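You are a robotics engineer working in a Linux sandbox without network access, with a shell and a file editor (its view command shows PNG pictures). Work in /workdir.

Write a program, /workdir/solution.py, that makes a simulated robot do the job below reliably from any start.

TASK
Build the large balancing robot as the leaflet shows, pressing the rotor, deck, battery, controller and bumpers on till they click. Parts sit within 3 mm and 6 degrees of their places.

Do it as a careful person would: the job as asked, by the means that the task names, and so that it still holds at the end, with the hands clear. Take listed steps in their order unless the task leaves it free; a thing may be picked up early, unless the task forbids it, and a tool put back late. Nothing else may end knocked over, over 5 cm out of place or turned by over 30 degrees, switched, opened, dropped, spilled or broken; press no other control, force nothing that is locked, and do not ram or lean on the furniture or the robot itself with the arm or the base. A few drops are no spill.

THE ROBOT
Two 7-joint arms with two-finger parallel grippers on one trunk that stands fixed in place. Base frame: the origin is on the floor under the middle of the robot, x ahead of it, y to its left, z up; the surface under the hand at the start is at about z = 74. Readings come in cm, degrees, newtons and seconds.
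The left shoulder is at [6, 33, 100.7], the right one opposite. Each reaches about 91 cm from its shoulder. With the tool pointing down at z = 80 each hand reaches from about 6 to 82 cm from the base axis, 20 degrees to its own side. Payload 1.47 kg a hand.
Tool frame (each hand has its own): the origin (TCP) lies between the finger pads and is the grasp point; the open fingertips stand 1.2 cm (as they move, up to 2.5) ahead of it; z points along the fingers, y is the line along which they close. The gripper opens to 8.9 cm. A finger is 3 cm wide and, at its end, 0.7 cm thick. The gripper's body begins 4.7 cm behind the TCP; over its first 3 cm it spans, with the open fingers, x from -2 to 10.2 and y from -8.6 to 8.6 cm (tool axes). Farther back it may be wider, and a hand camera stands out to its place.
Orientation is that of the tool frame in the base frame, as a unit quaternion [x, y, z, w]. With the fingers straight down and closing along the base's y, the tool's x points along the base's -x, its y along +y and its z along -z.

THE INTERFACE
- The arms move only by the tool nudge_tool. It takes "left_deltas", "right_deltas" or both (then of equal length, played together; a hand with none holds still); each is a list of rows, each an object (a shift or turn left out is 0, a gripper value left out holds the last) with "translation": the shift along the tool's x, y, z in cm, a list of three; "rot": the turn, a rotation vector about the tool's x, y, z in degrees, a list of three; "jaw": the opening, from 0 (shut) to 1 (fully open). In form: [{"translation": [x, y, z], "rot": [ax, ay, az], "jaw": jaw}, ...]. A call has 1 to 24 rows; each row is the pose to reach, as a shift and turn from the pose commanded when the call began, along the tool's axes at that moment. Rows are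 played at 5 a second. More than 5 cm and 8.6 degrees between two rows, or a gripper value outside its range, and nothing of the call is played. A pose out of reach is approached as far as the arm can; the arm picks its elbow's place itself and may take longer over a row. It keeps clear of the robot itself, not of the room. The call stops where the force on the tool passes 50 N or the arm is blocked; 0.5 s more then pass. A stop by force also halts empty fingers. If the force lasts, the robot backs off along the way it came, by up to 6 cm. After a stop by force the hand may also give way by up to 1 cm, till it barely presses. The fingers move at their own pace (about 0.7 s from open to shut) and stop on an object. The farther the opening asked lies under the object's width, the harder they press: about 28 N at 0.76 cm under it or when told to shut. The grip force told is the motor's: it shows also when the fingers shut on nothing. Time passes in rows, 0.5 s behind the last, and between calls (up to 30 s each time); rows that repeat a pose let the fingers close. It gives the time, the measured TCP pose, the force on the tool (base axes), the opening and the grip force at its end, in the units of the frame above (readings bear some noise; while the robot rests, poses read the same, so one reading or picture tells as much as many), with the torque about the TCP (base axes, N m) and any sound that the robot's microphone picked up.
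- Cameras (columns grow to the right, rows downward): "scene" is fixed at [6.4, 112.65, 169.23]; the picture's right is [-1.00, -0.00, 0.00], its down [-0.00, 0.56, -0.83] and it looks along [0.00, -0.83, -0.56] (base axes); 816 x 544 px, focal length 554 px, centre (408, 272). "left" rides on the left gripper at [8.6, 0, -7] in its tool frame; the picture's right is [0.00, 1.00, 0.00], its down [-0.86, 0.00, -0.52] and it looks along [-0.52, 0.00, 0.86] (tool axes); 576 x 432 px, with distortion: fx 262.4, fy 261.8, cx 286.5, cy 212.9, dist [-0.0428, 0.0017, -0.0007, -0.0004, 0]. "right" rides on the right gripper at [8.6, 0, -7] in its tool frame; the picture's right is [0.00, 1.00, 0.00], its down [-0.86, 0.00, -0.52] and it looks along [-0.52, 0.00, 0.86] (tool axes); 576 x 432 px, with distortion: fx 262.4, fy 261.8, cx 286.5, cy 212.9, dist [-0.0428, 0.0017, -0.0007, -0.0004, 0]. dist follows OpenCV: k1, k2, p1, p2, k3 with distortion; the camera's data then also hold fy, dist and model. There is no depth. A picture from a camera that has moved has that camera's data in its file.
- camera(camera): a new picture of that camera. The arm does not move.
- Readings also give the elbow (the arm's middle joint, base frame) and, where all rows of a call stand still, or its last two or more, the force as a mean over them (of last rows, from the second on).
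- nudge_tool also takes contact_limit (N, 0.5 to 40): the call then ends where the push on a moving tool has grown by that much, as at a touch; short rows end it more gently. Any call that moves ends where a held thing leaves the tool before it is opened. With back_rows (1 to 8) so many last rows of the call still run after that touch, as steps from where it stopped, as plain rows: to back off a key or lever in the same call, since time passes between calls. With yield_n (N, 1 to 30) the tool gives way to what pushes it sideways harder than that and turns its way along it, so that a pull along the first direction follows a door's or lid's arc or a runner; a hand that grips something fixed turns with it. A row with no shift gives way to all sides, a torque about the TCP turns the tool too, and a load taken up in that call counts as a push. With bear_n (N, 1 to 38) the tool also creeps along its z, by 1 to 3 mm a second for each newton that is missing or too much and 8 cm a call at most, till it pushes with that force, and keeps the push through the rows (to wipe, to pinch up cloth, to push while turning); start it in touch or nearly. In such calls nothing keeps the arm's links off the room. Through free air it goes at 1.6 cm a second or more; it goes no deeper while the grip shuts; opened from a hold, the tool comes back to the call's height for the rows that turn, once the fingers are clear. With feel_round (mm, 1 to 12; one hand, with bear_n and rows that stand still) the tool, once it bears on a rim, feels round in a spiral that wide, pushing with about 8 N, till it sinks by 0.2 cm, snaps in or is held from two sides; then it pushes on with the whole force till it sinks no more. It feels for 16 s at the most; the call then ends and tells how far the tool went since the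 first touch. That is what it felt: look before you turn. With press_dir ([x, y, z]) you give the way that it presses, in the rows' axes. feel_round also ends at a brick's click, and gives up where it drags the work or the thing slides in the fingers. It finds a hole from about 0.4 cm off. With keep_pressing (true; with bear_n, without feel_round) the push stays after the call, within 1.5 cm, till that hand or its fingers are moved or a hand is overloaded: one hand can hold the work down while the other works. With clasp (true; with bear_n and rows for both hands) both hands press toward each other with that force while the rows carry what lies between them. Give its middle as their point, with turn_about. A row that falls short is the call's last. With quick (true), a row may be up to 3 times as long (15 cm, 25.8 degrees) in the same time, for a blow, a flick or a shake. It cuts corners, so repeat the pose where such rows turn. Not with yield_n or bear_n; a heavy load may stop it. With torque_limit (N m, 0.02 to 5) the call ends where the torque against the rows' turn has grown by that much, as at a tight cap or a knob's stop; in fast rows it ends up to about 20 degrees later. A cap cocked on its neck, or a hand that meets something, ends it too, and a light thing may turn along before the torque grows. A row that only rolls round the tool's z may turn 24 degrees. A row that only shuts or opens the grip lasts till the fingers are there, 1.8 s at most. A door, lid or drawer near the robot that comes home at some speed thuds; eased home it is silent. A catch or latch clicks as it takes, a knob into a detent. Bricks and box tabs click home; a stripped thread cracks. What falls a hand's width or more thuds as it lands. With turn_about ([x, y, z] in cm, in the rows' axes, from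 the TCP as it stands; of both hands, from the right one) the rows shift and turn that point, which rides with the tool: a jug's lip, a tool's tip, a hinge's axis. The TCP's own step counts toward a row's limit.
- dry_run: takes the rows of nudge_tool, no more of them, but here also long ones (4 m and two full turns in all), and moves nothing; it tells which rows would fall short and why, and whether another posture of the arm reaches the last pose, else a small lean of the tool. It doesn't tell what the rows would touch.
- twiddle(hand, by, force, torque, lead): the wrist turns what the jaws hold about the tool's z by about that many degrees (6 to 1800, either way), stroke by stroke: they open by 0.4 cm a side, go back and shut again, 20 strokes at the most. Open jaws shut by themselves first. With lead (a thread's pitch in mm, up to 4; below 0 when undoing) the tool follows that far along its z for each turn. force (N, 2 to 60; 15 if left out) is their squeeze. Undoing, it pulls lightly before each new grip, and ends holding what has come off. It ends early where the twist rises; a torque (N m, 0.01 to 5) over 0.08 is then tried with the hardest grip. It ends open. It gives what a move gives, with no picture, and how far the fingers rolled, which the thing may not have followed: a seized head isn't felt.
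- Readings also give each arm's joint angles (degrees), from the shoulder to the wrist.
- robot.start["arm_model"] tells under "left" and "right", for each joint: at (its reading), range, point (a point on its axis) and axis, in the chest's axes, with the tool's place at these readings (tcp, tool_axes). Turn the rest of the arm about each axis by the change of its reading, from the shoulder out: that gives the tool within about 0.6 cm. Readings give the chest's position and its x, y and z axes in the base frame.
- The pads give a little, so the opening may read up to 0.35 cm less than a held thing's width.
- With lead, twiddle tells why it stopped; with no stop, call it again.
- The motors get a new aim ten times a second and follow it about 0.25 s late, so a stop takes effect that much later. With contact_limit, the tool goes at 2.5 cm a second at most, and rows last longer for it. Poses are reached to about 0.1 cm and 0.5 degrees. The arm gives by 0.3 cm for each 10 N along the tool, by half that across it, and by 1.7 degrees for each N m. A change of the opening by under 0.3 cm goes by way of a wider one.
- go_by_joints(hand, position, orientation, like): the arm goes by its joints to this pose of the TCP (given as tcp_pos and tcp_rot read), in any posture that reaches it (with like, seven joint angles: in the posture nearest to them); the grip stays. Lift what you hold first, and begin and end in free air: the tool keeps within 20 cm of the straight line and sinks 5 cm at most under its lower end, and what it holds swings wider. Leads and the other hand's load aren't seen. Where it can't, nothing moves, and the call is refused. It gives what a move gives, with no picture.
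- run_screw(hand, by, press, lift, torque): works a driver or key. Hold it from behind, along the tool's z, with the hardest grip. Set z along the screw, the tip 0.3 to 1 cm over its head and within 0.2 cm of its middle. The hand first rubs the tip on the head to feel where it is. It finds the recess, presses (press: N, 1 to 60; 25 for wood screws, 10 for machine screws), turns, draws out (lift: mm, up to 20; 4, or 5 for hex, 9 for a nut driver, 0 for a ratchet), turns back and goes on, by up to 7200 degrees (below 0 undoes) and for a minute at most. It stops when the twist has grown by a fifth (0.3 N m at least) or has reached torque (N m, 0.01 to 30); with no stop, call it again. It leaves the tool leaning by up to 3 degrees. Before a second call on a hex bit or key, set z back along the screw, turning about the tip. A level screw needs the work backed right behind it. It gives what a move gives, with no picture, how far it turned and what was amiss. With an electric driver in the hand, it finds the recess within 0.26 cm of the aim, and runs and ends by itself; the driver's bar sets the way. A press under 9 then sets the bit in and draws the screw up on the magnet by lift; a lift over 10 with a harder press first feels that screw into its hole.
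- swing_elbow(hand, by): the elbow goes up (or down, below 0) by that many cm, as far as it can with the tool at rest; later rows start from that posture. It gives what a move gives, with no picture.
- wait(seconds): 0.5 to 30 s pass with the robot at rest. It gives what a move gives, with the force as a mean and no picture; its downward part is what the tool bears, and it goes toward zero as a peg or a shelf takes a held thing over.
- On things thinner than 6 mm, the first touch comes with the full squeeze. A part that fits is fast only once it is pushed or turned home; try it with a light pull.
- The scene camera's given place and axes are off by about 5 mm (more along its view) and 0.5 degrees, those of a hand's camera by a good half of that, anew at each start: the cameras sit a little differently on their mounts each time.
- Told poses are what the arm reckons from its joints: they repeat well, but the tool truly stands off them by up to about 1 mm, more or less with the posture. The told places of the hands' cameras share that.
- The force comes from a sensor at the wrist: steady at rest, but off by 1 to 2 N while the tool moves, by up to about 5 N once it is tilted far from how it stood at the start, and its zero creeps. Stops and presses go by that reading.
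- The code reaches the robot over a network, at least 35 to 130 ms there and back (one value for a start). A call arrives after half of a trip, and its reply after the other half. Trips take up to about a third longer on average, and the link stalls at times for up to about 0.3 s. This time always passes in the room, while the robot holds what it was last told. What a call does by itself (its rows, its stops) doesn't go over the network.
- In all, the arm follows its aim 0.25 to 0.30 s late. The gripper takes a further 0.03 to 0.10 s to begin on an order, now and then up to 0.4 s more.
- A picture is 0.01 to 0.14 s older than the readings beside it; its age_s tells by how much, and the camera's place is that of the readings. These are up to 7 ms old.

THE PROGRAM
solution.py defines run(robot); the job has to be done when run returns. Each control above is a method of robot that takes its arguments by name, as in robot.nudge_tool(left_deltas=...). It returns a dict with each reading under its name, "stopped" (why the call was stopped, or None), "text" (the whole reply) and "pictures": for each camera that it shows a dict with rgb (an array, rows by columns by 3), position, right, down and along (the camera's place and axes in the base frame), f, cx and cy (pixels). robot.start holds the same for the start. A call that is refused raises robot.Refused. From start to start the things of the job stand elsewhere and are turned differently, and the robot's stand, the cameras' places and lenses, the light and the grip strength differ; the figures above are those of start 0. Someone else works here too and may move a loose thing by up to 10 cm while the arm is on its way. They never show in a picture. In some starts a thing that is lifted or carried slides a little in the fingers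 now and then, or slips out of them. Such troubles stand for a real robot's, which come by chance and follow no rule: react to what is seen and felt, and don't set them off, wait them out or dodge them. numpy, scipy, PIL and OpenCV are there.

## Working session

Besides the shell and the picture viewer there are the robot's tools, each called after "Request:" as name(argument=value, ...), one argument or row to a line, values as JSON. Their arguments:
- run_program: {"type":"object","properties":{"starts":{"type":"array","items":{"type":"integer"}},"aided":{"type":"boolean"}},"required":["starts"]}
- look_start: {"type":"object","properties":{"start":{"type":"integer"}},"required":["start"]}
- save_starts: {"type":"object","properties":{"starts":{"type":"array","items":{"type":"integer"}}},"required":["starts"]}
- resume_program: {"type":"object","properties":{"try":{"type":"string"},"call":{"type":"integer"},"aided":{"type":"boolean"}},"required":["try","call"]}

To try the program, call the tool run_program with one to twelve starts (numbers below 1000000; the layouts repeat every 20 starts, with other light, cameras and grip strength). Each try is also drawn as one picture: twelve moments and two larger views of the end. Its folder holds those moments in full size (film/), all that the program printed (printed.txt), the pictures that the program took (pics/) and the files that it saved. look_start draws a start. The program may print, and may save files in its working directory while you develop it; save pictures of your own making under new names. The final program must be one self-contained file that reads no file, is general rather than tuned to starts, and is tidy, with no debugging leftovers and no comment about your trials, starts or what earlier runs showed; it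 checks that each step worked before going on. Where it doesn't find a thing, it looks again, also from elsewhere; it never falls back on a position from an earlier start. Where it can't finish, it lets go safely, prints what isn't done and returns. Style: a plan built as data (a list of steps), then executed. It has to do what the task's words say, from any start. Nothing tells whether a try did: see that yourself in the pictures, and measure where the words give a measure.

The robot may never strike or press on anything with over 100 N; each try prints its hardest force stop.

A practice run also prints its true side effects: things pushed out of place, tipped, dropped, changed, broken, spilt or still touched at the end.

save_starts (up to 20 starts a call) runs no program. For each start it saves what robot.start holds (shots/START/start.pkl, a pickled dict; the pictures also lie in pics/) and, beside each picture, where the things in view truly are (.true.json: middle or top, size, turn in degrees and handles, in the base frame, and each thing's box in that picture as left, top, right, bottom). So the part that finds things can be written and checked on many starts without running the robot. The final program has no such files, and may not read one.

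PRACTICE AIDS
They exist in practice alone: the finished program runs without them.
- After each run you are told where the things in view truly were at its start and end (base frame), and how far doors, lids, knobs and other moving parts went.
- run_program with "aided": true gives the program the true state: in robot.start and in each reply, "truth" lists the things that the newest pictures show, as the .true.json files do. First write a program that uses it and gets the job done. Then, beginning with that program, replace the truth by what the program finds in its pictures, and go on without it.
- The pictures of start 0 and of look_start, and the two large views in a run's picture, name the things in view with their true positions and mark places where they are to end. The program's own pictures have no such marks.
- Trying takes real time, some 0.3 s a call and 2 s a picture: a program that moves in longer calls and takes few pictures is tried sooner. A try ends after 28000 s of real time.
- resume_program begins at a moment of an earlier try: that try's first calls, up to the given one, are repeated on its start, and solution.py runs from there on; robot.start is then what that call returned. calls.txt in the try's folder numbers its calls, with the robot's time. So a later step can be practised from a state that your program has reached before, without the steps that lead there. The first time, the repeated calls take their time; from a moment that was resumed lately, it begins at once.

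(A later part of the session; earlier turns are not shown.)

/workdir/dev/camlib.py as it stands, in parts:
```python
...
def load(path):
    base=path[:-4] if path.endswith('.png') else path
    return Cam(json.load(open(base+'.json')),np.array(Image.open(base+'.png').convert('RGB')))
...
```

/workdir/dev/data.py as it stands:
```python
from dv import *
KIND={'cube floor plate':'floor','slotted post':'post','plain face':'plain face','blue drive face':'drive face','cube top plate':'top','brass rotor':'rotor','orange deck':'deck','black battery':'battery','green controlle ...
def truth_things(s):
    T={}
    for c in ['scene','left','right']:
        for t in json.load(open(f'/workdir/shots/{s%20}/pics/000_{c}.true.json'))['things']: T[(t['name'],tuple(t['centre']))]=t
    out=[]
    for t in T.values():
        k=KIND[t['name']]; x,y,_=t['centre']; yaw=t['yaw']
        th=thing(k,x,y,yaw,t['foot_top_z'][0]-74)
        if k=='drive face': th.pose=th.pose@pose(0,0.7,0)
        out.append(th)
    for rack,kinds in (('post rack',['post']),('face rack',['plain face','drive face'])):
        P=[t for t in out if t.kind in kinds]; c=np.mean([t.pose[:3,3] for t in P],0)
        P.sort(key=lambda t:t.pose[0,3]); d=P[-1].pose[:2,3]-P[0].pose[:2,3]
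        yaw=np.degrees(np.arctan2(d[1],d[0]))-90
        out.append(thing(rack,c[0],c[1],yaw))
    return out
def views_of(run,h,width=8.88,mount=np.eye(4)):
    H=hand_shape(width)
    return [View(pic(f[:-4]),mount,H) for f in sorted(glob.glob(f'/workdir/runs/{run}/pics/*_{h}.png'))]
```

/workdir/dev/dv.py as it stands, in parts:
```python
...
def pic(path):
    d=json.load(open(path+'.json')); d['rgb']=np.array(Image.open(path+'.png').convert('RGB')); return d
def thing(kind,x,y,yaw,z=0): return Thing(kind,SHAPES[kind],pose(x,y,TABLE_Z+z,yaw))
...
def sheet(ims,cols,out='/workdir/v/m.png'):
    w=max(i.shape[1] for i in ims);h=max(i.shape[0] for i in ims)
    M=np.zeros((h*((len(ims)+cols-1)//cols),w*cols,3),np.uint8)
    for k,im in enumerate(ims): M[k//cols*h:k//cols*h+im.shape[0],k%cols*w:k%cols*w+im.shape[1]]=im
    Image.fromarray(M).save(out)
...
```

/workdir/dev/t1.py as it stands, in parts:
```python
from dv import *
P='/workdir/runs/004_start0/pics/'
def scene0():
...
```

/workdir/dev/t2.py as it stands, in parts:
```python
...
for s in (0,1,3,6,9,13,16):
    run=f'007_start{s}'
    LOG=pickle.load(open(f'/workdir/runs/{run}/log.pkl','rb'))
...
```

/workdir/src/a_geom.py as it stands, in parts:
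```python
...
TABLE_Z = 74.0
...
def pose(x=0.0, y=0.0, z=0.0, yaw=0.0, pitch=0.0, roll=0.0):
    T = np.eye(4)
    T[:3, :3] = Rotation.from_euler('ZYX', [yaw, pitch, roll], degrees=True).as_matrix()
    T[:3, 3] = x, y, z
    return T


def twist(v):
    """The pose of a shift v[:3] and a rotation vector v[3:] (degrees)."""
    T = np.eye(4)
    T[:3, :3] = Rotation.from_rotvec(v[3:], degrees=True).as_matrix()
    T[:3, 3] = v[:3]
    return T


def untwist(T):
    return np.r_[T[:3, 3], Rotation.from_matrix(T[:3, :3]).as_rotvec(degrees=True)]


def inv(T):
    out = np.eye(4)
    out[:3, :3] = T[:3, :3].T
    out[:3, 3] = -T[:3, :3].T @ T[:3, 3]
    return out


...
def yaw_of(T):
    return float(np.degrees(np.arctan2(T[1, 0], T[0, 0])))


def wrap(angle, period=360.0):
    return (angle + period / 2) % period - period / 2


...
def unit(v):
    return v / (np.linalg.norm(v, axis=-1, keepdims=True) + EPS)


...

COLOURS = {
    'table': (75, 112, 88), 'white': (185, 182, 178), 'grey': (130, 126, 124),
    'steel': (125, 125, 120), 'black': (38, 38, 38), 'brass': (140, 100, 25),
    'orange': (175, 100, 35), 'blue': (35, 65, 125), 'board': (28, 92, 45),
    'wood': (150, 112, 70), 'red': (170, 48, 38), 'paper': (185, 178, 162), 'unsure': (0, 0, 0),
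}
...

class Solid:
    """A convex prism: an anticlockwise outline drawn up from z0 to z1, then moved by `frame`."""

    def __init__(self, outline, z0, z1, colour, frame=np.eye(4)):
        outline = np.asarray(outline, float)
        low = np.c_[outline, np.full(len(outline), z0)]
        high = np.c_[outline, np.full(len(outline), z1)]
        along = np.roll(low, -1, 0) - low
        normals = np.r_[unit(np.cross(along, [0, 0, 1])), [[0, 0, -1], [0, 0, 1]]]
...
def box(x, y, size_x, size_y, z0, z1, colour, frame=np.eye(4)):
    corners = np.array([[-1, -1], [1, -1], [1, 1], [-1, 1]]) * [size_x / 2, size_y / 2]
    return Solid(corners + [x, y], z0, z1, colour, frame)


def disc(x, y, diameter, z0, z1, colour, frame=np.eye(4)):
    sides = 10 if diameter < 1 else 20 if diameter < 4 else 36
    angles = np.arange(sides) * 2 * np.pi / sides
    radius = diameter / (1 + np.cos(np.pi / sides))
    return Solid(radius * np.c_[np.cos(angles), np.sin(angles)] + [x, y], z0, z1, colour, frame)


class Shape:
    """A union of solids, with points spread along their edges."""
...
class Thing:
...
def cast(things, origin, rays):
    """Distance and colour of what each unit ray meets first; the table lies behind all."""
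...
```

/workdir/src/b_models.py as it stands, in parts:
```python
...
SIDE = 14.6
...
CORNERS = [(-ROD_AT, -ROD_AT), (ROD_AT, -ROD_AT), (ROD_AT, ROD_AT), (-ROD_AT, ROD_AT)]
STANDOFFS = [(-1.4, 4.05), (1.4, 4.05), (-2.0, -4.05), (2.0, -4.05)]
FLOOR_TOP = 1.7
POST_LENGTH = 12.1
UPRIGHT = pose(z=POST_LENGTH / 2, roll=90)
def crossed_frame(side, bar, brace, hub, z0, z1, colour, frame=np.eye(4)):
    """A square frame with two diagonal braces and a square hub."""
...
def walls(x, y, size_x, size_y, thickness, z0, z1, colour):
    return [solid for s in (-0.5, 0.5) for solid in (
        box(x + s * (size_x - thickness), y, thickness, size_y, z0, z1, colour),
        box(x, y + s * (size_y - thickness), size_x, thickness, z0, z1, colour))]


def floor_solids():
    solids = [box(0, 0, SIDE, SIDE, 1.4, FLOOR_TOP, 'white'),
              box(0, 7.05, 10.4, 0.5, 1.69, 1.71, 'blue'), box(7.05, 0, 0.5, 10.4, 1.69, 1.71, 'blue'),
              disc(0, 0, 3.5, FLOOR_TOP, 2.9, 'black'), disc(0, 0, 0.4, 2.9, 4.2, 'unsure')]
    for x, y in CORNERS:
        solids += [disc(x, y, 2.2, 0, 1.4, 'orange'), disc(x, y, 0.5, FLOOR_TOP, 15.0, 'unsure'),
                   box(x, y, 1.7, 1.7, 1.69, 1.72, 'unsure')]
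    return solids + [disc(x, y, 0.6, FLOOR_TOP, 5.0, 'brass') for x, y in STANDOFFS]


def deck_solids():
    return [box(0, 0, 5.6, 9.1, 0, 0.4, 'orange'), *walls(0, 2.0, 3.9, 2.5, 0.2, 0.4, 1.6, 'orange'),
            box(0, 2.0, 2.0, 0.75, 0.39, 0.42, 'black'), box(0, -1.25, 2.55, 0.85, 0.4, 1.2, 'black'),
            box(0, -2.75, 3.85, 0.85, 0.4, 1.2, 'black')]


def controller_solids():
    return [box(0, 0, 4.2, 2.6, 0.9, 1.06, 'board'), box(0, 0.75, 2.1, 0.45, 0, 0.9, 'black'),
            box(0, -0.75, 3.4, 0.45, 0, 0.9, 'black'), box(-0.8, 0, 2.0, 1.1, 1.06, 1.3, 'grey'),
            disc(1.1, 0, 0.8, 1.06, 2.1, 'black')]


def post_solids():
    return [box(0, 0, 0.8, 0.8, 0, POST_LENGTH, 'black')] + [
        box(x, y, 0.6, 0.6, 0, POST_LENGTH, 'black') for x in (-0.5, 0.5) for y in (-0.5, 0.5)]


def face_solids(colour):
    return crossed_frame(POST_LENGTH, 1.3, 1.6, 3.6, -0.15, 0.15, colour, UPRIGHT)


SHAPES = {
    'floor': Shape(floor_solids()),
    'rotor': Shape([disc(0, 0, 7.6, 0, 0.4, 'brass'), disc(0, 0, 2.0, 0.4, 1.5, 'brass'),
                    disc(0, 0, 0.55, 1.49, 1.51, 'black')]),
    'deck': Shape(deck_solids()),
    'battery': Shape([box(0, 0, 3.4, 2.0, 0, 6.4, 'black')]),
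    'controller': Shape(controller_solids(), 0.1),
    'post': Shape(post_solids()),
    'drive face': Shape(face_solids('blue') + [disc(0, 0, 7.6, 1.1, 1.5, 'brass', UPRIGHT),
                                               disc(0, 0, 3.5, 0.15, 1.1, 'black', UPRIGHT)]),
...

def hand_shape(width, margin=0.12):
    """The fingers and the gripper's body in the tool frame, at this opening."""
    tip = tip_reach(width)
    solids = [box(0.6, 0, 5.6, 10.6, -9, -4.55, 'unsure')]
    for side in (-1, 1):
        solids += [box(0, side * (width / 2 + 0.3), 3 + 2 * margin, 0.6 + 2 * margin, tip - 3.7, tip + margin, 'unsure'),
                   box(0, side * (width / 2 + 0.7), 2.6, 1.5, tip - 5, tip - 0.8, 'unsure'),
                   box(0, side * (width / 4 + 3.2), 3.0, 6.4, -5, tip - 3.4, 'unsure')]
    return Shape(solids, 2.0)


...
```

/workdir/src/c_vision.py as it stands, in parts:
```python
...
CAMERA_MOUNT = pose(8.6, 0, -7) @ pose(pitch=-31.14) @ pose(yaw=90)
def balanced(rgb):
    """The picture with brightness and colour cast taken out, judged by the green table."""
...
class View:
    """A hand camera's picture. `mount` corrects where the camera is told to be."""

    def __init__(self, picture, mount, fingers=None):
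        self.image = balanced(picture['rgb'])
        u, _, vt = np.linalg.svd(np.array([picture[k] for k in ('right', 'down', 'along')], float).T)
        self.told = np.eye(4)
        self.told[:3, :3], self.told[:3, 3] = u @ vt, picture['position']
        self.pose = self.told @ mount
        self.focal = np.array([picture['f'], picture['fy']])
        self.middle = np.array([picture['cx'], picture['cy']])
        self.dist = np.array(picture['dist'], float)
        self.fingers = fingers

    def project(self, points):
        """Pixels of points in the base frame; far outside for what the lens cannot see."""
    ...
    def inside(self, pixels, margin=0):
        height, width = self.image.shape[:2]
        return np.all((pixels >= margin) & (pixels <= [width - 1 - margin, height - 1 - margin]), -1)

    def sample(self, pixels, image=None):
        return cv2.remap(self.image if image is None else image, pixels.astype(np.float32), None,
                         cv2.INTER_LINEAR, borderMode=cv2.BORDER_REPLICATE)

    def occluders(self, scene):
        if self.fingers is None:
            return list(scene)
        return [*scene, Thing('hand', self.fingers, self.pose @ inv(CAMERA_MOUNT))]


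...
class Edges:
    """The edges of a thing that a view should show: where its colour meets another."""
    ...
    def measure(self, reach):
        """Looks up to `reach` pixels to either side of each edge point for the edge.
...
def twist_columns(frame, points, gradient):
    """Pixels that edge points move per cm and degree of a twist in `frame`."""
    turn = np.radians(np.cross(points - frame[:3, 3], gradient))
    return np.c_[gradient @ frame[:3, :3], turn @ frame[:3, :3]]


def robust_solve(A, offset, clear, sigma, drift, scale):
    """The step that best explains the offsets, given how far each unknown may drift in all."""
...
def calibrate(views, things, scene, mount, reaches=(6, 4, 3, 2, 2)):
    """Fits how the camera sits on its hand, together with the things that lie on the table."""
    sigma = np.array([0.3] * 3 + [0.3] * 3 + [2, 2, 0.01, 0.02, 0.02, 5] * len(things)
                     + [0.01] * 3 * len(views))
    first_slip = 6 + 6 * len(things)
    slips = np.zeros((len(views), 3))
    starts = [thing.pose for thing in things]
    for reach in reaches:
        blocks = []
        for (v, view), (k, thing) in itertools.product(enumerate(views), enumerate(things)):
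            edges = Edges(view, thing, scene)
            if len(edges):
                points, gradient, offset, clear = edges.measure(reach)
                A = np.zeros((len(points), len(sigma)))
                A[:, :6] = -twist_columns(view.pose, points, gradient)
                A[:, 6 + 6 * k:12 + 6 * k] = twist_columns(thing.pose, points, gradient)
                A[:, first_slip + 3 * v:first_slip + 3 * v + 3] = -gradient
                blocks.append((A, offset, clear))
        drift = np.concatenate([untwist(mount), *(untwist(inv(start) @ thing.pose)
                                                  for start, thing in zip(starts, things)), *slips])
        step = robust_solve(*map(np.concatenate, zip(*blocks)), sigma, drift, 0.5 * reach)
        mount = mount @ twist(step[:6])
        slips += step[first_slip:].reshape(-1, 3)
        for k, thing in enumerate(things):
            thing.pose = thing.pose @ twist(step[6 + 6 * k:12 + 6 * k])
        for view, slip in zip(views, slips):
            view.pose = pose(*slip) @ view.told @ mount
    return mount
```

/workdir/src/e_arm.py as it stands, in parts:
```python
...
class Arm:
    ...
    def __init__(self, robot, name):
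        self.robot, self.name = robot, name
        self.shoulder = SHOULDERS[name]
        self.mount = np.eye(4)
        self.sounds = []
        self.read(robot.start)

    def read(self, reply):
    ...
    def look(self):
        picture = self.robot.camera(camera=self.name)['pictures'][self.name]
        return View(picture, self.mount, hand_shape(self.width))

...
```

```bash
cd /workdir/dev && python3 - <<'EOF'
s=open('/workdir/src/c_vision.py').read()
old=s[s.index('    def __init__(self, picture, mount, fingers=None):'):s.index('        self.focal =')]
new='''    def __init__(self, picture, tcp, mount, fingers=None):
        self.image = balanced(picture['rgb'])
        u, _, vt = np.linalg.svd(np.array([picture[k] for k in ('right', 'down', 'along')], float).T)
        self.tool = np.eye(4)
        self.tool[:3, :3], self.tool[:3, 3] = u @ vt @ CAMERA_MOUNT[:3, :3].T, tcp
        self.told = self.tool @ CAMERA_MOUNT
        self.pose = self.told @ mount
'''
open('/workdir/src/c_vision.py','w').write(s.replace(old,new))
s=open('/workdir/src/e_arm.py').read()
s=s.replace('''        picture = self.robot.camera(camera=self.name)['pictures'][self.name]
        return View(picture, self.mount, hand_shape(self.width))''','''        picture = self.read(self.robot.camera(camera=self.name))['pictures'][self.name]
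        return View(picture, self.pose[:3, 3], self.mount, hand_shape(self.width))''')
open('/workdir/src/e_arm.py','w').write(s)
s=open('data.py').read()
s=s[:s.index('def views_of')]+'''def views_of(run,h,width=8.88,mount=np.eye(4)):
    H=hand_shape(width); fs=sorted(glob.glob(f'/workdir/runs/{run}/pics/*_{h}.png'))[1:]
    P=[pic(f[:-4]) for f in fs]
    if os.path.exists(f'/workdir/runs/{run}/log.pkl'):
        tcp=[T[:3,3] for n,T,told,q in pickle.load(open(f'/workdir/runs/{run}/log.pkl','rb')) if n==h]
    else:
        tcp=[np.array(p['position'])-np.array([p['right'],p['down'],p['along']]).T@CAMERA_MOUNT[:3,:3].T@CAMERA_MOUNT[:3,3] for p in P]
    return [View(p,t,mount,H) for p,t in zip(P,tcp)]
'''
open('data.py','w').write(s)
EOF
cat > pfit.py <<'EOF'
from data import *
def B(kind,p):
    if kind=='floor':
        z=p['z']; S=p['side']
        so=[box(0,0,S,S,z-p['t'],z,'white'),box(0,p['sy'],p['sl'],p['sw'],z-.01,z+.01,'blue'),box(p['sy'],0,p['sw'],p['sl'],z-.01,z+.01,'blue'),
            disc(0,0,p['md'],p['m0'],p['m1'],'black'),disc(0,0,.4,2.4,4.2,'unsure')]
        for x,y in CORNERS: so+=[disc(x,y,2.2,0,1.4,'orange'),disc(x,y,.5,z,15,'unsure'),box(x,y,1.7,1.7,z-.01,z+.02,'unsure')]
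        for s in(-1,1):
            for x,y in((p['bx'],p['by']),(p['fx'],p['fy'])): so+=[disc(s*x,y,p['sd'],z,p['sh'],'brass'),disc(s*x,y,.4,p['sh'],p['sh']+.8,'unsure')]
        return so
    if kind=='top':
        return crossed_frame(p['side'],p['bar'],p['brace'],p['hub'],p['t']-.02,p['t'],'grey')+[disc(0,0,p['kd'],.3,p['kh'],'black'),disc(0,0,p['rd'],p['kh'],p['rh'],'red')]
    if kind=='rotor': return [disc(0,0,p['d'],0,p['t'],'brass'),disc(0,0,p['hd'],.4,p['h'],'brass'),disc(0,0,p['bd'],p['h']-.01,p['h']+.01,'black')]
    if kind=='deck':
        return [box(0,0,p['w'],p['l'],0,p['t'],'orange'),*walls(0,p['by'],p['bw'],p['bl'],.2,.3,p['bh'],'orange'),box(0,p['cy'],p['cw'],p['cl'],.3,p['ch'],'black'),
           box(0,p['y1'],p['w1'],p['l1'],p['t'],p['h'],'black'),box(0,p['y2'],p['w2'],p['l1'],p['t'],p['h'],'black')]
    if kind=='controller':
        z=p['z']
        return [box(0,0,p['w'],p['l'],p['z0'],z,'board'),box(0,.75,2.1,.45,0,p['z0'],'black'),box(0,-.75,p['hw'],p['hl'],0,p['z0'],'black'),box(p['cx'],0,p['cw'],p['cl'],z,p['ch'],'grey'),disc(p['kx'],0,p['kd'],z,p['kh'],'black')]
    if kind=='bumper': return [disc(0,0,p['d'],0,p['h1'],'grey'),disc(0,0,p['d2'],.9,p['h2'],'grey'),disc(0,0,1.2,1.2,p['h3'],'grey')]
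    if kind=='battery': return [box(0,0,p['w'],p['l'],0,p['h'],'black')]
    if kind=='post': return [box(0,0,.8,.8,0,p['h'],'black')]+[box(x*(p['w']-p['c']),y*(p['w']-p['c']),p['c'],p['c'],0,p['h'],'black') for x in(-.5,.5) for y in(-.5,.5)]
    if kind=='post rack' or kind=='face rack': return [box(0,0,p['w'],p['l'],0,p['h'],'wood')]
    if kind in('plain face','drive face'):
        c='steel' if kind=='plain face' else 'blue'; U=pose(z=p['h']/2,roll=90); t=p['t']/2
        so=[box(0,s*(p['h']-p['bar'])/2,p['w'],p['bar'],-t,t,c,U) for s in(-1,1)]+[box(s*(p['w']-p['bar'])/2,0,p['bar'],p['h'],-t,t,c,U) for s in(-1,1)]
        so+=[box(0,0,15.4,p['brace'],-t,t,c,U@pose(yaw=y)) for y in(45,-45)]+[box(0,0,p['hub'],p['hub'],-t,t,c,U)]
        if kind=='drive face': so+=[disc(0,0,p['d'],p['w0'],p['w1'],'brass',U),disc(0,0,3.4,t,p['w0'],'black',U)]
        return so
P0={'floor':dict(z=1.7,side=14.6,t=.3,sy=7.05,sl=10.4,sw=.5,md=3.5,m0=1.7,m1=2.5,bx=1.4,by=4.05,fx=2.,fy=-4.05,sd=.6,sh=4.8),
 'top':dict(side=14.6,bar=1.6,brace=1.5,hub=3.6,t=.3,kd=2.4,kh=1.7,rd=1.5,rh=1.9),'rotor':dict(d=7.6,t=.4,hd=2.,h=1.5,bd=.55),
 'deck':dict(w=5.6,l=9.1,t=.4,by=2.,bw=3.9,bl=2.5,bh=1.6,cy=2.,cw=2.,cl=.75,ch=.42,y1=-1.25,y2=-2.75,w1=2.55,w2=3.85,l1=.85,h=1.2),
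 'controller':dict(w=4.2,l=2.6,z0=.9,z=1.06,hw=3.4,hl=.45,cx=-.8,cw=2.,cl=1.1,ch=1.3,kx=1.1,kd=.8,kh=2.1),
 'bumper':dict(d=2.2,h1=1.,d2=1.9,h2=1.3,h3=1.4),'battery':dict(w=3.4,l=2.,h=6.4),'post':dict(w=1.6,c=.6,h=12.1),
 'post rack':dict(w=4.4,l=18.,h=1.4),'face rack':dict(w=13.,l=20.5,h=1.2),
 'plain face':dict(w=12.1,h=12.1,t=.3,bar=1.15,brace=1.5,hub=3.6),'drive face':dict(w=12.1,h=12.1,t=.3,bar=1.15,brace=1.5,hub=3.6,d=7.6,w0=1.1,w1=1.5)}
from scipy.spatial import cKDTree
def mk(kind,p):
    so=B(kind,p); sh=Shape(so,0.12); E=np.array([e for s in so for e in s.edges])
    cnt=[int(round(np.linalg.norm(b-a)/0.12)) for a,b in E]
    sh.idx=np.repeat(np.arange(len(E)),cnt); sh.fr=np.concatenate([(np.arange(c)+.5)/c for c in cnt if c])[:,None]; sh.tree=cKDTree(sh.points); sh.E=E
    return sh
sets=[]
for run,s in [('004_start0',0)]+[(f'007_start{s}',s) for s in (0,1,9,13,6)]:
    for h in('left','right'):
        sc=truth_things(s)
        if s==0: sc+=[thing('bumper',39.5,-16.7,0),thing('bumper',47.2,-41.4,0)]
        sets.append(dict(run=run,h=h,sc=sc,V=views_of(run,h),m=np.eye(4)))
for it in range(3):
    SH={k:mk(k,p) for k,p in P0.items()}
    for d in sets:
        for t in d['sc']: t.shape=SH[t.kind]
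        if it!=1:
            d['m']=calibrate(d['V'],[t for t in d['sc'] if t.kind in('floor','top','rotor','deck')],d['sc'],d['m'],(6,3,2) if it==0 else (2,))
    for kind,p in P0.items():
        names=list(p); sh=SH[kind]
        dE=np.array([(np.array([e for s in B(kind,{**p,n:p[n]+.001}) for e in s.edges])-sh.E)/.001 for n in names])
        blocks=[]
        for d in sets:
            for t in d['sc']:
                if t.kind!=kind: continue
                near=[v for v in d['V'] if np.linalg.norm(v.pose[:3,3]-t.pose[:3,3])<(25 if kind in('controller','bumper','rotor','deck','battery') else 45)]
                rows=[]
                for v in near:
                    e=Edges(v,t,d['sc'])
                    if len(e)<10: continue
                    X,g,o,c=e.measure((6,3,2)[it]); i=sh.tree.query(e.local)[1]
                    D=dE[:,sh.idx[i],0]*(1-sh.fr[i])+dE[:,sh.idx[i],1]*sh.fr[i]
                    rows.append((np.einsum('pnc,nc->np',D,g@t.pose[:3,:3]),twist_columns(t.pose,X,g),o,c))
                if rows: blocks.append((t,*map(np.concatenate,zip(*rows))))
        if not blocks: continue
        n=len(names); A=np.zeros((sum(len(b[3]) for b in blocks),n+6*len(blocks))); r=0
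        for k,b in enumerate(blocks):
            A[r:r+len(b[3]),:n]=b[1]; A[r:r+len(b[3]),n+6*k:n+6*k+6]=b[2]; r+=len(b[3])
        tilt=.5 if kind in('post','plain face','drive face') else .01
        sig=np.array([.3]*n+[1,1,.002,tilt,tilt,3]*len(blocks))
        o=np.concatenate([b[3] for b in blocks]);c=np.concatenate([b[4] for b in blocks])
        st=robust_solve(A,o,c,sig,np.zeros(len(sig)),(2.5,1.2,.8)[it])
        for k,b in enumerate(blocks): b[0].pose=b[0].pose@twist(st[n+6*k:n+6*k+6])
        for k,nm in enumerate(names): p[nm]+=st[k]
        if it==2: print(kind,{k:round(float(v),2) for k,v in p.items()},'mad',round(float(np.median(np.abs((o-A@st)[c>.2]))),2),'clear',round(float(np.mean(c>.2)),2))
for d in sets: print(d['run'],d['h'],untwist(d['m']))
pickle.dump([(d['run'],d['h'],d['m'],[v.pose for v in d['V']],[(t.kind,t.pose) for t in d['sc']]) for d in sets],open('/workdir/v/sets.pkl','wb'))
EOF
time python3 pfit.py
```

```text
floor {'z': 1.64, 'side': 14.59, 't': 0.06, 'sy': 7.08, 'sl': 10.36, 'sw': 0.54, 'md': 3.58, 'm0': 1.69, 'm1': 2.36, 'bx': 1.4, 'by': 4.1, 'fx': 2.0, 'fy': -3.89, 'sd': 0.59, 'sh': 4.78} mad 0.15 clear 0.96
top {'side': 14.62, 'bar': 1.63, 'brace': 1.43, 'hub': 3.65, 't': 0.31, 'kd': 2.52, 'kh': 1.61, 'rd': 1.55, 'rh': 1.82} mad 0.14 clear 1.0
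rotor {'d': 7.56, 't': 0.46, 'hd': 2.0, 'h': 1.46, 'bd': 0.52} mad 0.25 clear 1.0
deck {'w': 5.63, 'l': 9.14, 't': 0.4, 'by': 1.95, 'bw': 3.97, 'bl': 2.59, 'bh': 1.51, 'cy': 1.94, 'cw': 1.88, 'cl': 0.7, 'ch': 0.46, 'y1': -1.22, 'y2': -2.73, 'w1': 2.57, 'w2': 3.74, 'l1': 0.89, 'h': 1.25} mad 0.25 clear 0.96
controller {'w': 4.18, 'l': 2.59, 'z0': 0.85, 'z': 1.03, 'hw': 3.38, 'hl': 0.5, 'cx': -0.75, 'cw': 1.87, 'cl': 1.08, 'ch': 1.37, 'kx': 1.2, 'kd': 0.78, 'kh': 2.0} mad 0.36 clear 0.74
bumper {'d': 2.18, 'h1': 0.99, 'd2': 2.0, 'h2': 1.21, 'h3': 1.45} mad 0.23 clear 0.89
battery {'w': 3.28, 'l': 1.95, 'h': 6.28} mad 0.2 clear 0.97
post {'w': 1.55, 'c': 0.56, 'h': 12.11} mad 0.2 clear 0.89
post rack {'w': 4.92, 'l': 17.97, 'h': 1.4} mad 0.33 clear 0.98
face rack {'w': 13.21, 'l': 21.04, 'h': 1.16} mad 0.33 clear 0.92
plain face {'w': 12.05, 'h': 12.13, 't': 0.28, 'bar': 1.21, 'brace': 1.41, 'hub': 3.63} mad 0.3 clear 0.7
drive face {'w': 11.99, 'h': 12.1, 't': 0.32, 'bar': 1.11, 'brace': 1.29, 'hub': 3.65, 'd': 7.46, 'w0': 1.02, 'w1': 1.43} mad 0.28 clear 0.79
004_start0 left [ 0.19   0.291  0.241  0.212 -0.303 -0.349]
004_start0 right [-0.103  0.119  0.076  0.174  0.402 -0.089]
007_start0 left [ 0.179  0.33   0.144  0.178 -0.346 -0.251]
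007_start0 right [-0.04   0.029  0.122  0.131  0.227  0.116]
007_start1 left [-0.077 -0.046 -0.524 -0.421  0.093 -0.082]
007_start1 right [ 0.119  0.13  -0.297  0.181  0.096  0.057]
007_start9 left [-0.061 -0.061  0.129 -0.107  0.221 -0.255]
007_start9 right [ 0.018  0.301 -0.075 -0.165  0.245  0.149]
007_start13 left [ 0.237  0.173  0.177 -0.097  0.171 -0.268]
007_start13 right [ 0.099 -0.018  0.016  0.051 -0.163 -0.048]
007_start6 left [ 0.191  0.105 -0.014  0.015 -0.188  0.256]
007_start6 right [-0.076 -0.098 -0.085  0.069 -0.017  0.027]
real	0m38.721s
user	0m57.949s
sys	0m0.331s
```

```bash
cd /workdir && python3 - <<'EOF'
s=open('src/b_models.py').read()
a=s.index('def floor_solids'); b=s.index('def hand_shape')
s=s[:a]+'''def floor_solids():
    top = FLOOR_TOP
    solids = [box(0, 0, SIDE, SIDE, top - 0.06, top, 'white'), box(0, 0, SIDE - 0.1, SIDE - 0.1, 1.35, top - 0.06, 'table'),
              box(0, 7.06, 10.4, 0.52, top - 0.05, top + 0.01, 'blue'),
              box(7.06, 0, 0.52, 10.4, top - 0.05, top + 0.01, 'blue'),
              disc(0, 0, 3.58, top, 2.4, 'black'), disc(0, 0, 0.5, 2.4, 4.0, 'unsure')]
    for x, y in CORNERS:
        solids += [disc(x, y, 2.2, 0, 1.35, 'orange'), disc(x, y, 0.5, top, 15.0, 'unsure'),
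                   box(x, y, 1.7, 1.7, top - 0.01, top + 0.02, 'unsure')]
    for x, y in STANDOFFS:
        solids += [disc(x, y, 0.6, top, 4.8, 'brass'), disc(x, y, 0.4, 4.8, 5.6, 'unsure')]
    return solids


def deck_solids():
    return [box(0, 0, 5.62, 9.15, 0, 0.4, 'orange'), *walls(0, 1.95, 3.95, 2.55, 0.2, 0.4, 1.55, 'orange'),
            box(0, 1.95, 1.9, 0.7, 0.39, 0.45, 'black'), box(0, -1.22, 2.57, 0.88, 0.4, 1.25, 'black'),
            box(0, -2.73, 3.78, 0.88, 0.4, 1.25, 'black')]


def controller_solids():
    return [box(0, 0, 4.2, 2.6, 0.85, 1.02, 'board'), box(0, 0.75, 2.1, 0.48, 0, 0.85, 'black'),
            box(0, -0.75, 3.38, 0.48, 0, 0.85, 'black'), box(-0.75, 0, 1.9, 1.08, 1.02, 1.35, 'grey'),
            disc(1.2, 0, 0.8, 1.02, 2.02, 'black')]


def post_solids():
    return [box(0, 0, 0.8, 0.8, 0, POST_LENGTH, 'black')] + [
        box(x, y, 0.57, 0.57, 0, POST_LENGTH, 'black') for x in (-0.5, 0.5) for y in (-0.5, 0.5)]


def face_solids(colour):
    return crossed_frame(POST_LENGTH - 0.02, 1.2, 1.4, 3.6, -0.15, 0.15, colour, UPRIGHT)


SHAPES = {
    'floor': Shape(floor_solids()),
    'rotor': Shape([disc(0, 0, 7.57, 0, 0.45, 'brass'), disc(0, 0, 2.0, 0.45, 1.47, 'brass'),
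                    disc(0, 0, 0.52, 1.46, 1.48, 'black')]),
    'deck': Shape(deck_solids()),
    'battery': Shape([box(0, 0, 3.3, 1.95, 0, 6.3, 'black')]),
    'controller': Shape(controller_solids(), 0.1),
    'post': Shape(post_solids()),
    'drive face': Shape(face_solids('blue') + [disc(0, 0, 7.55, 1.05, 1.48, 'brass', UPRIGHT),
                                               disc(0, 0, 3.5, 0.15, 1.05, 'black', UPRIGHT)]),
    'plain face': Shape(face_solids('steel')),
    'top': Shape(crossed_frame(SIDE, 1.62, 1.42, 3.63, 0.27, 0.3, 'grey')
                 + [disc(0, 0, 2.5, 0.3, 1.62, 'black'), disc(0, 0, 1.55, 1.62, 1.82, 'red')]),
    'bumper': Shape([disc(0, 0, 2.19, 0, 1.0, 'grey'), disc(0, 0, 1.98, 1.0, 1.22, 'grey'),
                     disc(0, 0, 1.2, 1.22, 1.42, 'grey')], 0.1),
    'post rack': Shape([box(0, 0, 4.95, 18.0, 0, 1.4, 'wood')]),
    'face rack': Shape([box(0, 0, 13.2, 21.0, 0, 1.2, 'wood')]),
    'leaflet': Shape([box(0, 14.85, 42, 29.7, -0.3, 0, 'paper', pose(z=0.3, roll=60))], 0.4),
}


'''+s[b:]
s=s.replace('STANDOFFS = [(-1.4, 4.05), (1.4, 4.05), (-2.0, -4.05), (2.0, -4.05)]','STANDOFFS = [(-1.4, 4.1), (1.4, 4.1), (-2.0, -3.9), (2.0, -3.9)]').replace('FLOOR_TOP = 1.7','FLOOR_TOP = 1.66')
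open('src/b_models.py','w').write(s)
EOF
cd dev && cat > t3.py <<'EOF'
from data import *
sets=pickle.load(open('/workdir/v/sets.pkl','rb'))
from collections import defaultdict
D=defaultdict(list)
for run,h,m,vp,ths in sets:
    V=views_of(run,h); sc=[Thing(k,SHAPES[k],T) for k,T in ths]
    for v,T in zip(V,vp):
        v.pose=T
        u,w=np.meshgrid(np.arange(0,576,3),np.arange(0,432,3)); px=np.stack([u,w],-1).astype(np.float64)
        K=np.array([[v.focal[0],0,v.middle[0]],[0,v.focal[1],v.middle[1]],[0,0,1]])
        n=cv2.undistortPoints(px.reshape(-1,1,2),K,v.dist).reshape(-1,2); rays=unit(np.c_[n,np.ones(len(n))]@T[:3,:3].T)
        d,c=cast(v.occluders(sc),T[:3,3],rays); c=c.reshape(u.shape).astype(np.uint8)
        ok=cv2.erode(c,np.ones((3,3)))==cv2.dilate(c,np.ones((3,3)))
        G=T[:3,3]+rays*((74-T[2,3])/rays[:,2])[:,None]
        ontab=((G[:,0]>25)&(G[:,0]<62)&(abs(G[:,1])<50)&(rays[:,2]<-0.6)).reshape(u.shape)
        for k,name in enumerate(COLOURS):
            D[name].append(v.image[w,u][ok&(c==k)&ontab])
for k,l in D.items():
    a=np.concatenate(l)
    if len(a)<10: continue
    g=np.log(a+12); f=np.c_[g.mean(1),g[:,0]-g[:,1],g[:,2]-g[:,1]]
    print(k,len(a),np.median(a,0).round(),'L',np.percentile(f[:,0],[5,25,50,75,95]).round(2),'r',np.percentile(f[:,1],[5,25,50,75,95]).round(2),'b',np.percentile(f[:,2],[5,25,50,75,95]).round(2))
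v=views_of('007_start0','left')[1]
print(v.image[340:400:10,200:300:20].reshape(-1,3).mean(0))
EOF
python3 t3.py
```

```text
table 591767 [ 78. 115.  91.] L [4.35 4.59 4.66 4.71 4.8 ] r [-0.39 -0.36 -0.35 -0.33 -0.3 ] b [-0.24 -0.22 -0.21 -0.2  -0.19]
white 44648 [168. 175. 167.] L [5.05 5.16 5.2  5.25 5.38] r [-0.06 -0.05 -0.04 -0.03 -0.02] b [-0.06 -0.05 -0.05 -0.04 -0.03]
grey 15479 [139. 140. 130.] L [4.78 4.93 5.   5.12 5.48] r [-0.06 -0.03 -0.02 -0.    0.01] b [-0.1  -0.08 -0.07 -0.05 -0.03]
steel 4185 [86. 88. 73.] L [4.15 4.4  4.54 4.65 4.89] r [-0.14 -0.06  0.01  0.08  0.13] b [-0.33 -0.25 -0.18 -0.14 -0.09]
black 20024 [26. 27. 22.] L [2.73 3.32 3.62 3.86 4.32] r [-0.14 -0.06 -0.02  0.02  0.12] b [-0.26 -0.17 -0.11 -0.06 -0.02]
brass 11993 [96. 86. 36.] L [3.5  4.07 4.39 4.64 5.25] r [-0.32 -0.07  0.16  0.24  0.31] b [-1.31 -1.05 -0.83 -0.43 -0.18]
orange 8591 [159.  93.  33.] L [3.54 4.09 4.54 4.69 4.82] r [0.41 0.46 0.5  0.54 0.71] b [-1.18 -0.98 -0.86 -0.71 -0.54]
blue 2291 [29. 49. 68.] L [3.62 3.89 4.09 4.24 4.43] r [-0.54 -0.45 -0.34 -0.17  0.12] b [-0.31  0.2   0.31  0.39  0.45]
board 1392 [35. 81. 43.] L [3.72 3.99 4.12 4.23 4.42] r [-1.33 -0.9  -0.71 -0.45 -0.26] b [-0.7  -0.62 -0.54 -0.43 -0.32]
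wood 29478 [106.  90.  59.] L [3.96 4.31 4.55 4.74 4.91] r [0.11 0.13 0.15 0.16 0.19] b [-0.44 -0.39 -0.36 -0.34 -0.3 ]
red 111 [173.  55.  45.] L [4.18 4.46 4.49 4.58 4.69] r [0.76 0.94 1.   1.05 1.09] b [-0.2  -0.18 -0.16 -0.14 -0.11]
unsure 29128 [38. 41. 36.] L [3.24 3.56 3.92 4.5  4.99] r [-0.37 -0.26 -0.05 -0.01  0.04] b [-0.26 -0.21 -0.14 -0.09 -0.05]
[157.654 144.267 112.023]
```

```bash
cd /workdir && python3 - <<'EOF'
s=open('src/a_geom.py').read()
a=s.index('COLOURS = {'); b=s.index('class Solid')
s=s[:a]+'''# name: (R, G, B) in a balanced picture, and the spread of log brightness, redness and blueness
COLOURS = {
    'table': ((75, 112, 88), (0.5, 0.08, 0.07)), 'white': ((168, 175, 167), (0.25, 0.07, 0.06)),
    'grey': ((122, 124, 116), (0.6, 0.08, 0.08)), 'steel': ((112, 115, 103), (0.5, 0.12, 0.12)),
    'black': ((32, 33, 29), (0.6, 0.13, 0.13)), 'brass': ((112, 90, 22), (0.8, 0.14, 0.35)),
    'orange': ((155, 90, 32), (0.6, 0.13, 0.25)), 'blue': ((36, 66, 108), (0.6, 0.25, 0.2)),
    'board': ((33, 82, 42), (0.5, 0.3, 0.18)), 'wood': ((115, 97, 64), (0.5, 0.08, 0.1)),
    'red': ((173, 55, 45), (0.5, 0.3, 0.2)), 'paper': ((160, 158, 136), (0.4, 0.07, 0.07)),
    'unsure': ((0, 0, 0), (1, 1, 1)),
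}
COLOUR_ID = {name: i for i, name in enumerate(COLOURS)}
PALETTE, SPREAD = (np.array(column, float) for column in zip(*COLOURS.values()))


'''+s[b:]
open('src/a_geom.py','w').write(s)
s=open('src/c_vision.py').read()
s=s.replace('''    def occluders(self, scene):''','''    def rays(self, pixels):
        (fx, fy), (cx, cy) = self.focal, self.middle
        flat = cv2.undistortPoints(pixels.reshape(-1, 1, 2).astype(float),
                                   np.array([[fx, 0, cx], [0, fy, cy], [0, 0, 1]]), self.dist)[:, 0]
        return unit(np.c_[flat, np.ones(len(flat))] @ self.pose[:3, :3].T)

    def occluders(self, scene):''')
s=s.replace('''        if self.fingers is None:
            return list(scene)
        return [*scene, Thing('hand', self.fingers, self.pose @ inv(CAMERA_MOUNT))]''','''        return [*scene, Thing('hand', self.fingers, self.pose @ inv(self.mount) @ inv(CAMERA_MOUNT))]''').replace('mount, fingers=None):','mount, fingers):').replace("        self.pose = self.told @ mount\n        self.focal","        self.mount, self.pose = mount, self.told @ mount\n        self.focal")
s=s.replace("            view.pose = pose(*slip) @ view.told @ mount","            view.mount, view.pose = mount, pose(*slip) @ view.told @ mount")
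open('src/c_vision.py','w').write(s)
EOF
cat > src/d_find.py <<'EOF'

# ---------------------------------------------------------------- finding things on the table

CELL = 0.35
GRID_X, GRID_Y = np.arange(14, 92, CELL), np.arange(-66, 76, CELL)
SYMMETRY = {'rotor': 0, 'bumper': 0, 'top': 90, 'battery': 180, 'post rack': 180, 'face rack': 180}
ON_TABLE = (1.0, 1.0, 0.01, 0.02, 0.02, 8.0)


def tones(rgb):
    """Log brightness, redness and blueness."""
    r, g, b = np.moveaxis(np.log(np.maximum(rgb, 0) + 12), -1, 0)
    return np.stack([(r + g + b) / 3, r - g, b - g], -1)


def likeness(rgb, colour):
    """How much each pixel looks like a colour of the palette, from 0 to 1."""
    return np.exp(-0.5 * np.sum(((tones(rgb) - tones(PALETTE[colour])) / SPREAD[colour]) ** 2, -1))


def template(shape):
    """The shape seen from above with a ring of table round it: points by (colour, height)."""
    corners = shape.corners[:, :2]
    xs, ys = (np.arange(low - 1.5, high + 1.5, CELL / 2) for low, high in zip(corners.min(0), corners.max(0)))
    spots = np.stack(np.meshgrid(xs, ys, indexing='ij'), -1)
    eye = np.array([0, 0, 1e4])
    rays = unit(np.c_[spots.reshape(-1, 2), np.zeros(spots.size // 2)] - eye)
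    depth, colour = (a.reshape(spots.shape[:2]) for a in cast([Thing('', shape, np.eye(4))], eye, rays))
    height = np.where(np.isfinite(depth), eye[2] + depth * rays[:, 2].reshape(depth.shape), 0).round()
    gap = cv2.distanceTransform((colour == COLOUR_ID['table']).astype(np.uint8), cv2.DIST_L2, 3) * CELL / 2
    low = cv2.erode((height < 7).astype(np.uint8), np.ones((19, 19))) > 0
    usable = (((gap == 0) & (height < 7)) | ((gap > 0.4) & (gap < 1.4) & low)) & (colour != COLOUR_ID['unsure'])
    layers = {}
    for c in np.unique(colour[usable]):
        chosen = usable & (colour == c)
        if chosen.sum() * (CELL / 2) ** 2 > 0.02 * np.sqrt(colour.size) * CELL:
            for z in np.unique(height[chosen]):
                layers[c, z] = spots[chosen & (height == z)], 1 / chosen.sum()
    return layers


class Survey:
    """Several views laid over one another on level planes above the table."""

    def __init__(self, views):
        self.views = views
        self.maps, self.planes = {}, {}
        self.open = []
        for view in views:
            height, width = view.image.shape[:2]
            pixels = np.stack(np.meshgrid(np.arange(2, width, 4), np.arange(2, height, 4)), -1)
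            depth = cast(view.occluders([]), view.pose[:3, 3], view.rays(pixels))[0]
            free = cv2.erode(np.isinf(depth).reshape(pixels.shape[:2]).astype(np.float32), np.ones((3, 3)))
            self.open.append(cv2.resize(free, (width, height)))

    def plane(self, height):
        if height not in self.planes:
            grid = np.stack(np.meshgrid(GRID_X, GRID_Y, [TABLE_Z + height], indexing='ij'), -1)[:, :, 0]
            self.planes[height] = []
            for view, free in zip(self.views, self.open):
                pixels = view.project(grid.reshape(-1, 3)).reshape(*grid.shape[:2], 2)
                nearness = (40 / np.linalg.norm(grid - view.pose[:3, 3], axis=-1)) ** 4
                weight = view.sample(pixels, free) * view.inside(pixels) * nearness
                self.planes[height].append((view.sample(pixels), weight.astype(np.float32)))
        return self.planes[height]

    def map(self, colour, height):
        if (colour, height) not in self.maps:
            plane = self.plane(height)
            total = sum(likeness(rgb, colour) * weight for rgb, weight in plane)
            self.maps[colour, height] = (total / (sum(weight for _, weight in plane) + 0.01)).astype(np.float32)
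        return self.maps[colour, height]

    def candidates(self, kind, count):
        """The best matches of a kind of thing, as (score, pose)."""
        layers = template(SHAPES[kind])
        radius = max(np.linalg.norm(spots, axis=1).max() for spots, _ in layers.values())
        half = int(radius / CELL) + 1
        yaws = np.arange(0, SYMMETRY.get(kind, 360) or 1, min(15, 45 / radius))
        if kind == 'leaflet':
            yaws = np.arange(-120, -59, 2)
        colours = {colour for colour, _ in layers}
        best, best_yaw = np.zeros((2, len(GRID_X), len(GRID_Y)))
        for yaw in yaws:
            shares = dict.fromkeys(colours, 0)
            for (colour, height), (spots, weight) in layers.items():
                kernel = np.zeros((2 * half + 1,) * 2, np.float32)
                cells = np.round(spots @ pose(yaw=yaw)[:2, :2].T / CELL).astype(int) + half
                np.add.at(kernel, tuple(cells.T), weight)
                shares[colour] += cv2.filter2D(self.map(colour, height), -1, kernel, borderType=cv2.BORDER_CONSTANT)
            score = np.prod([np.maximum(share, 0) + 0.01 for share in shares.values()], 0) ** (1 / len(colours))
            best_yaw[score > best] = yaw
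            best = np.maximum(best, score)
        peaks = np.argwhere((best == cv2.dilate(best, np.ones((7, 7)))) & (best > 0.2))
        peaks = peaks[np.argsort(-best[tuple(peaks.T)])[:count]]
        return [(best[i, j], pose(GRID_X[i], GRID_Y[j], TABLE_Z, best_yaw[i, j])) for i, j in peaks]

EOF
cd dev && cat > t4.py <<'EOF'
from data import *
for s in (0,1,3,6,9,13,16):
    run=f'007_start{s}'
    V=views_of(run,'left')[:4]+views_of(run,'right')[:4]
    t0=time.time(); S=Survey(V); tr=truth_things(s); out=[]
    for kind in ('floor','face rack','post rack','top','deck','rotor','battery','controller','bumper','leaflet'):
        C=S.candidates(kind,6 if kind=='bumper' else 2); T=[t for t in tr if t.kind==kind]
        txt=kind+':'
        for sc,P in C:
            if T:
                t=min(T,key=lambda t:np.linalg.norm(t.pose[:2,3]-P[:2,3])); d=np.linalg.norm(t.pose[:2,3]-P[:2,3]); a=wrap(yaw_of(P)-yaw_of(t.pose),SYMMETRY.get(kind,360) or 1e-3)
            if T and d<1.5: txt+=' %.2f[%.1f,%.0f]'%(sc,d,a)
            else: txt+=' %.2f@%.0f,%.0f'%(sc,P[0,3],P[1,3])+(',%.0f'%yaw_of(P) if kind=='leaflet' else '')
        out.append(txt)
    print(s,'%.0fs'%(time.time()-t0),' | '.join(out))
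    if s in(1,16):
        pl=S.plane(0); im=sum(a*w[...,None] for a,w in pl)/(sum(w for a,w in pl)[...,None]+1e-3)
        globals()['im%d'%s]=cv2.resize(np.clip(im,0,255).astype(np.uint8)[::-1,::-1],None,fx=2,fy=2)
sheet([im1,im16],2)
EOF
python3 t4.py
```

```text
0 9s floor: 0.30[0.5,5] | face rack: 0.47@42,38 0.46@44,35 | post rack: 0.55[0.2,-1] 0.49@21,54 | top: 0.63[0.1,-3] 0.21@54,5 | deck: 0.40[0.2,4] 0.28@29,-20 | rotor: 0.61[0.5,-0] 0.22@56,46 | battery: 0.67@77,-53 0.65@54,-53 | controller: 0.31[0.2,-11] 0.30@67,-30 | bumper: 0.80[0.1,-0] 0.80[0.1,-0] 0.79@47,-42 0.78@40,-17 0.68@58,-17 0.67@54,-24 | leaflet: 0.70@68,12,-92 0.64@88,-33,-90
1 9s floor: 0.35[0.2,-0] | face rack: 0.52@28,59 0.52@28,63 | post rack: 0.58@31,59 0.57[0.4,2] | top: 0.48[0.3,0] 0.23@62,19 | deck: 0.37[0.3,-2] 0.27@56,-25 | rotor: 0.60[0.3,0] 0.26@57,-27 | battery: 0.59@35,-18 0.57[0.5,-3] | controller: 0.38[0.2,5] 0.29@73,-10 | bumper: 0.78@45,-28 0.74[0.4,0] 0.73[0.2,0] 0.72@76,-17 0.64@53,-1 0.62@65,-4 | leaflet: 0.70@78,15,-90 0.40@54,9,-104
3 9s floor: 0.35[0.4,0] | face rack: 0.48@28,48 0.48@28,41 | post rack: 0.55[0.2,1] 0.54@31,41 | top: 0.64[0.3,0] | deck: 0.44[0.4,1] 0.34@59,-50 | rotor: 0.60[0.5,-0] 0.24@61,-51 | battery: 0.73@79,-58 0.73@46,-58 | controller: 0.41[0.1,1] 0.27@54,-39 | bumper: 0.83[0.3,-0] 0.81@59,-34 0.79@40,-20 0.75[0.3,0] 0.67@54,-24 0.67@54,-16 | leaflet: 0.70@79,0,-94 0.46@40,55,-82
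6 9s floor: 0.30[0.1,-1] | face rack: 0.40@19,58 0.39@24,61 | post rack: 0.47@21,59 0.46[1.1,-0] | top: 0.60[0.4,-2] 0.20@47,13 | deck: 0.44[0.2,0] 0.30@36,-37 | rotor: 0.56[0.1,-0] 0.23@41,-35 | battery: 0.57@83,-49 0.56@51,-49 | controller: 0.45[0.3,-5] 0.30@29,-23 | bumper: 0.81[0.1,0] 0.75@29,-23 0.74@51,-2 0.70[0.3,-0] 0.67@53,-19 0.63@49,-10 | leaflet: 0.70@67,10,-82 0.58@88,-31,-90
9 8s floor: 0.26[0.4,-2] | face rack: 0.46[0.0,-2] 0.44@43,36 | post rack: 0.48[0.1,-2] 0.48@21,49 | top: 0.46[0.1,1] 0.20@42,1 | deck: 0.38[0.4,-3] 0.31@61,-49 | rotor: 0.33[0.1,-0] 0.28@60,-50 | battery: 0.70@70,-57 0.70@66,-57 | controller: 0.30[0.5,-0] 0.28@46,-37 | bumper: 0.70@60,-35 0.69@62,-15 0.67[0.2,-0] 0.63[0.2,0] 0.62@54,-22 0.60@49,-15 | leaflet: 0.68@68,4,-98 0.61@88,-37,-90
13 8s floor: 0.27[0.7,92] | face rack: 0.35@24,-51 0.34@20,-52 | post rack: 0.49@16,-53 0.41@40,16 | top: 0.53[0.3,0] 0.21@69,-19 | deck: 0.38[0.2,-3] 0.27@32,-32 | rotor: 0.43[0.3,0] 0.21@30,-32 | battery: 0.75@57,-57 0.74@76,-58 | controller: 0.33@26,-45 0.30@38,-43 | bumper: 0.77[0.2,-0] 0.75[0.1,0] 0.73@26,-45 0.67@51,-26 0.63@20,-33 0.62@48,-18 | leaflet: 0.72@86,37,-90 0.70@86,43,-90
16 9s floor: 0.28[0.3,-1] | face rack: 0.41[0.6,1] 0.41@24,60 | post rack: 0.56[0.2,2] 0.49@21,59 | top: 0.57[0.3,0] | deck: 0.36[0.5,0] 0.25@35,-11 | rotor: 0.62[0.1,-0] 0.24@33,-11 | battery: 0.58@83,-49 0.57@51,-49 | controller: 0.28@63,-26 0.26@55,5 | bumper: 0.79@63,-26 0.78[0.2,0] 0.76[0.3,-0] 0.71@55,5 0.67@52,-19 0.64@47,-25 | leaflet: 0.70@66,18,-100 0.61@88,-27,-90
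```

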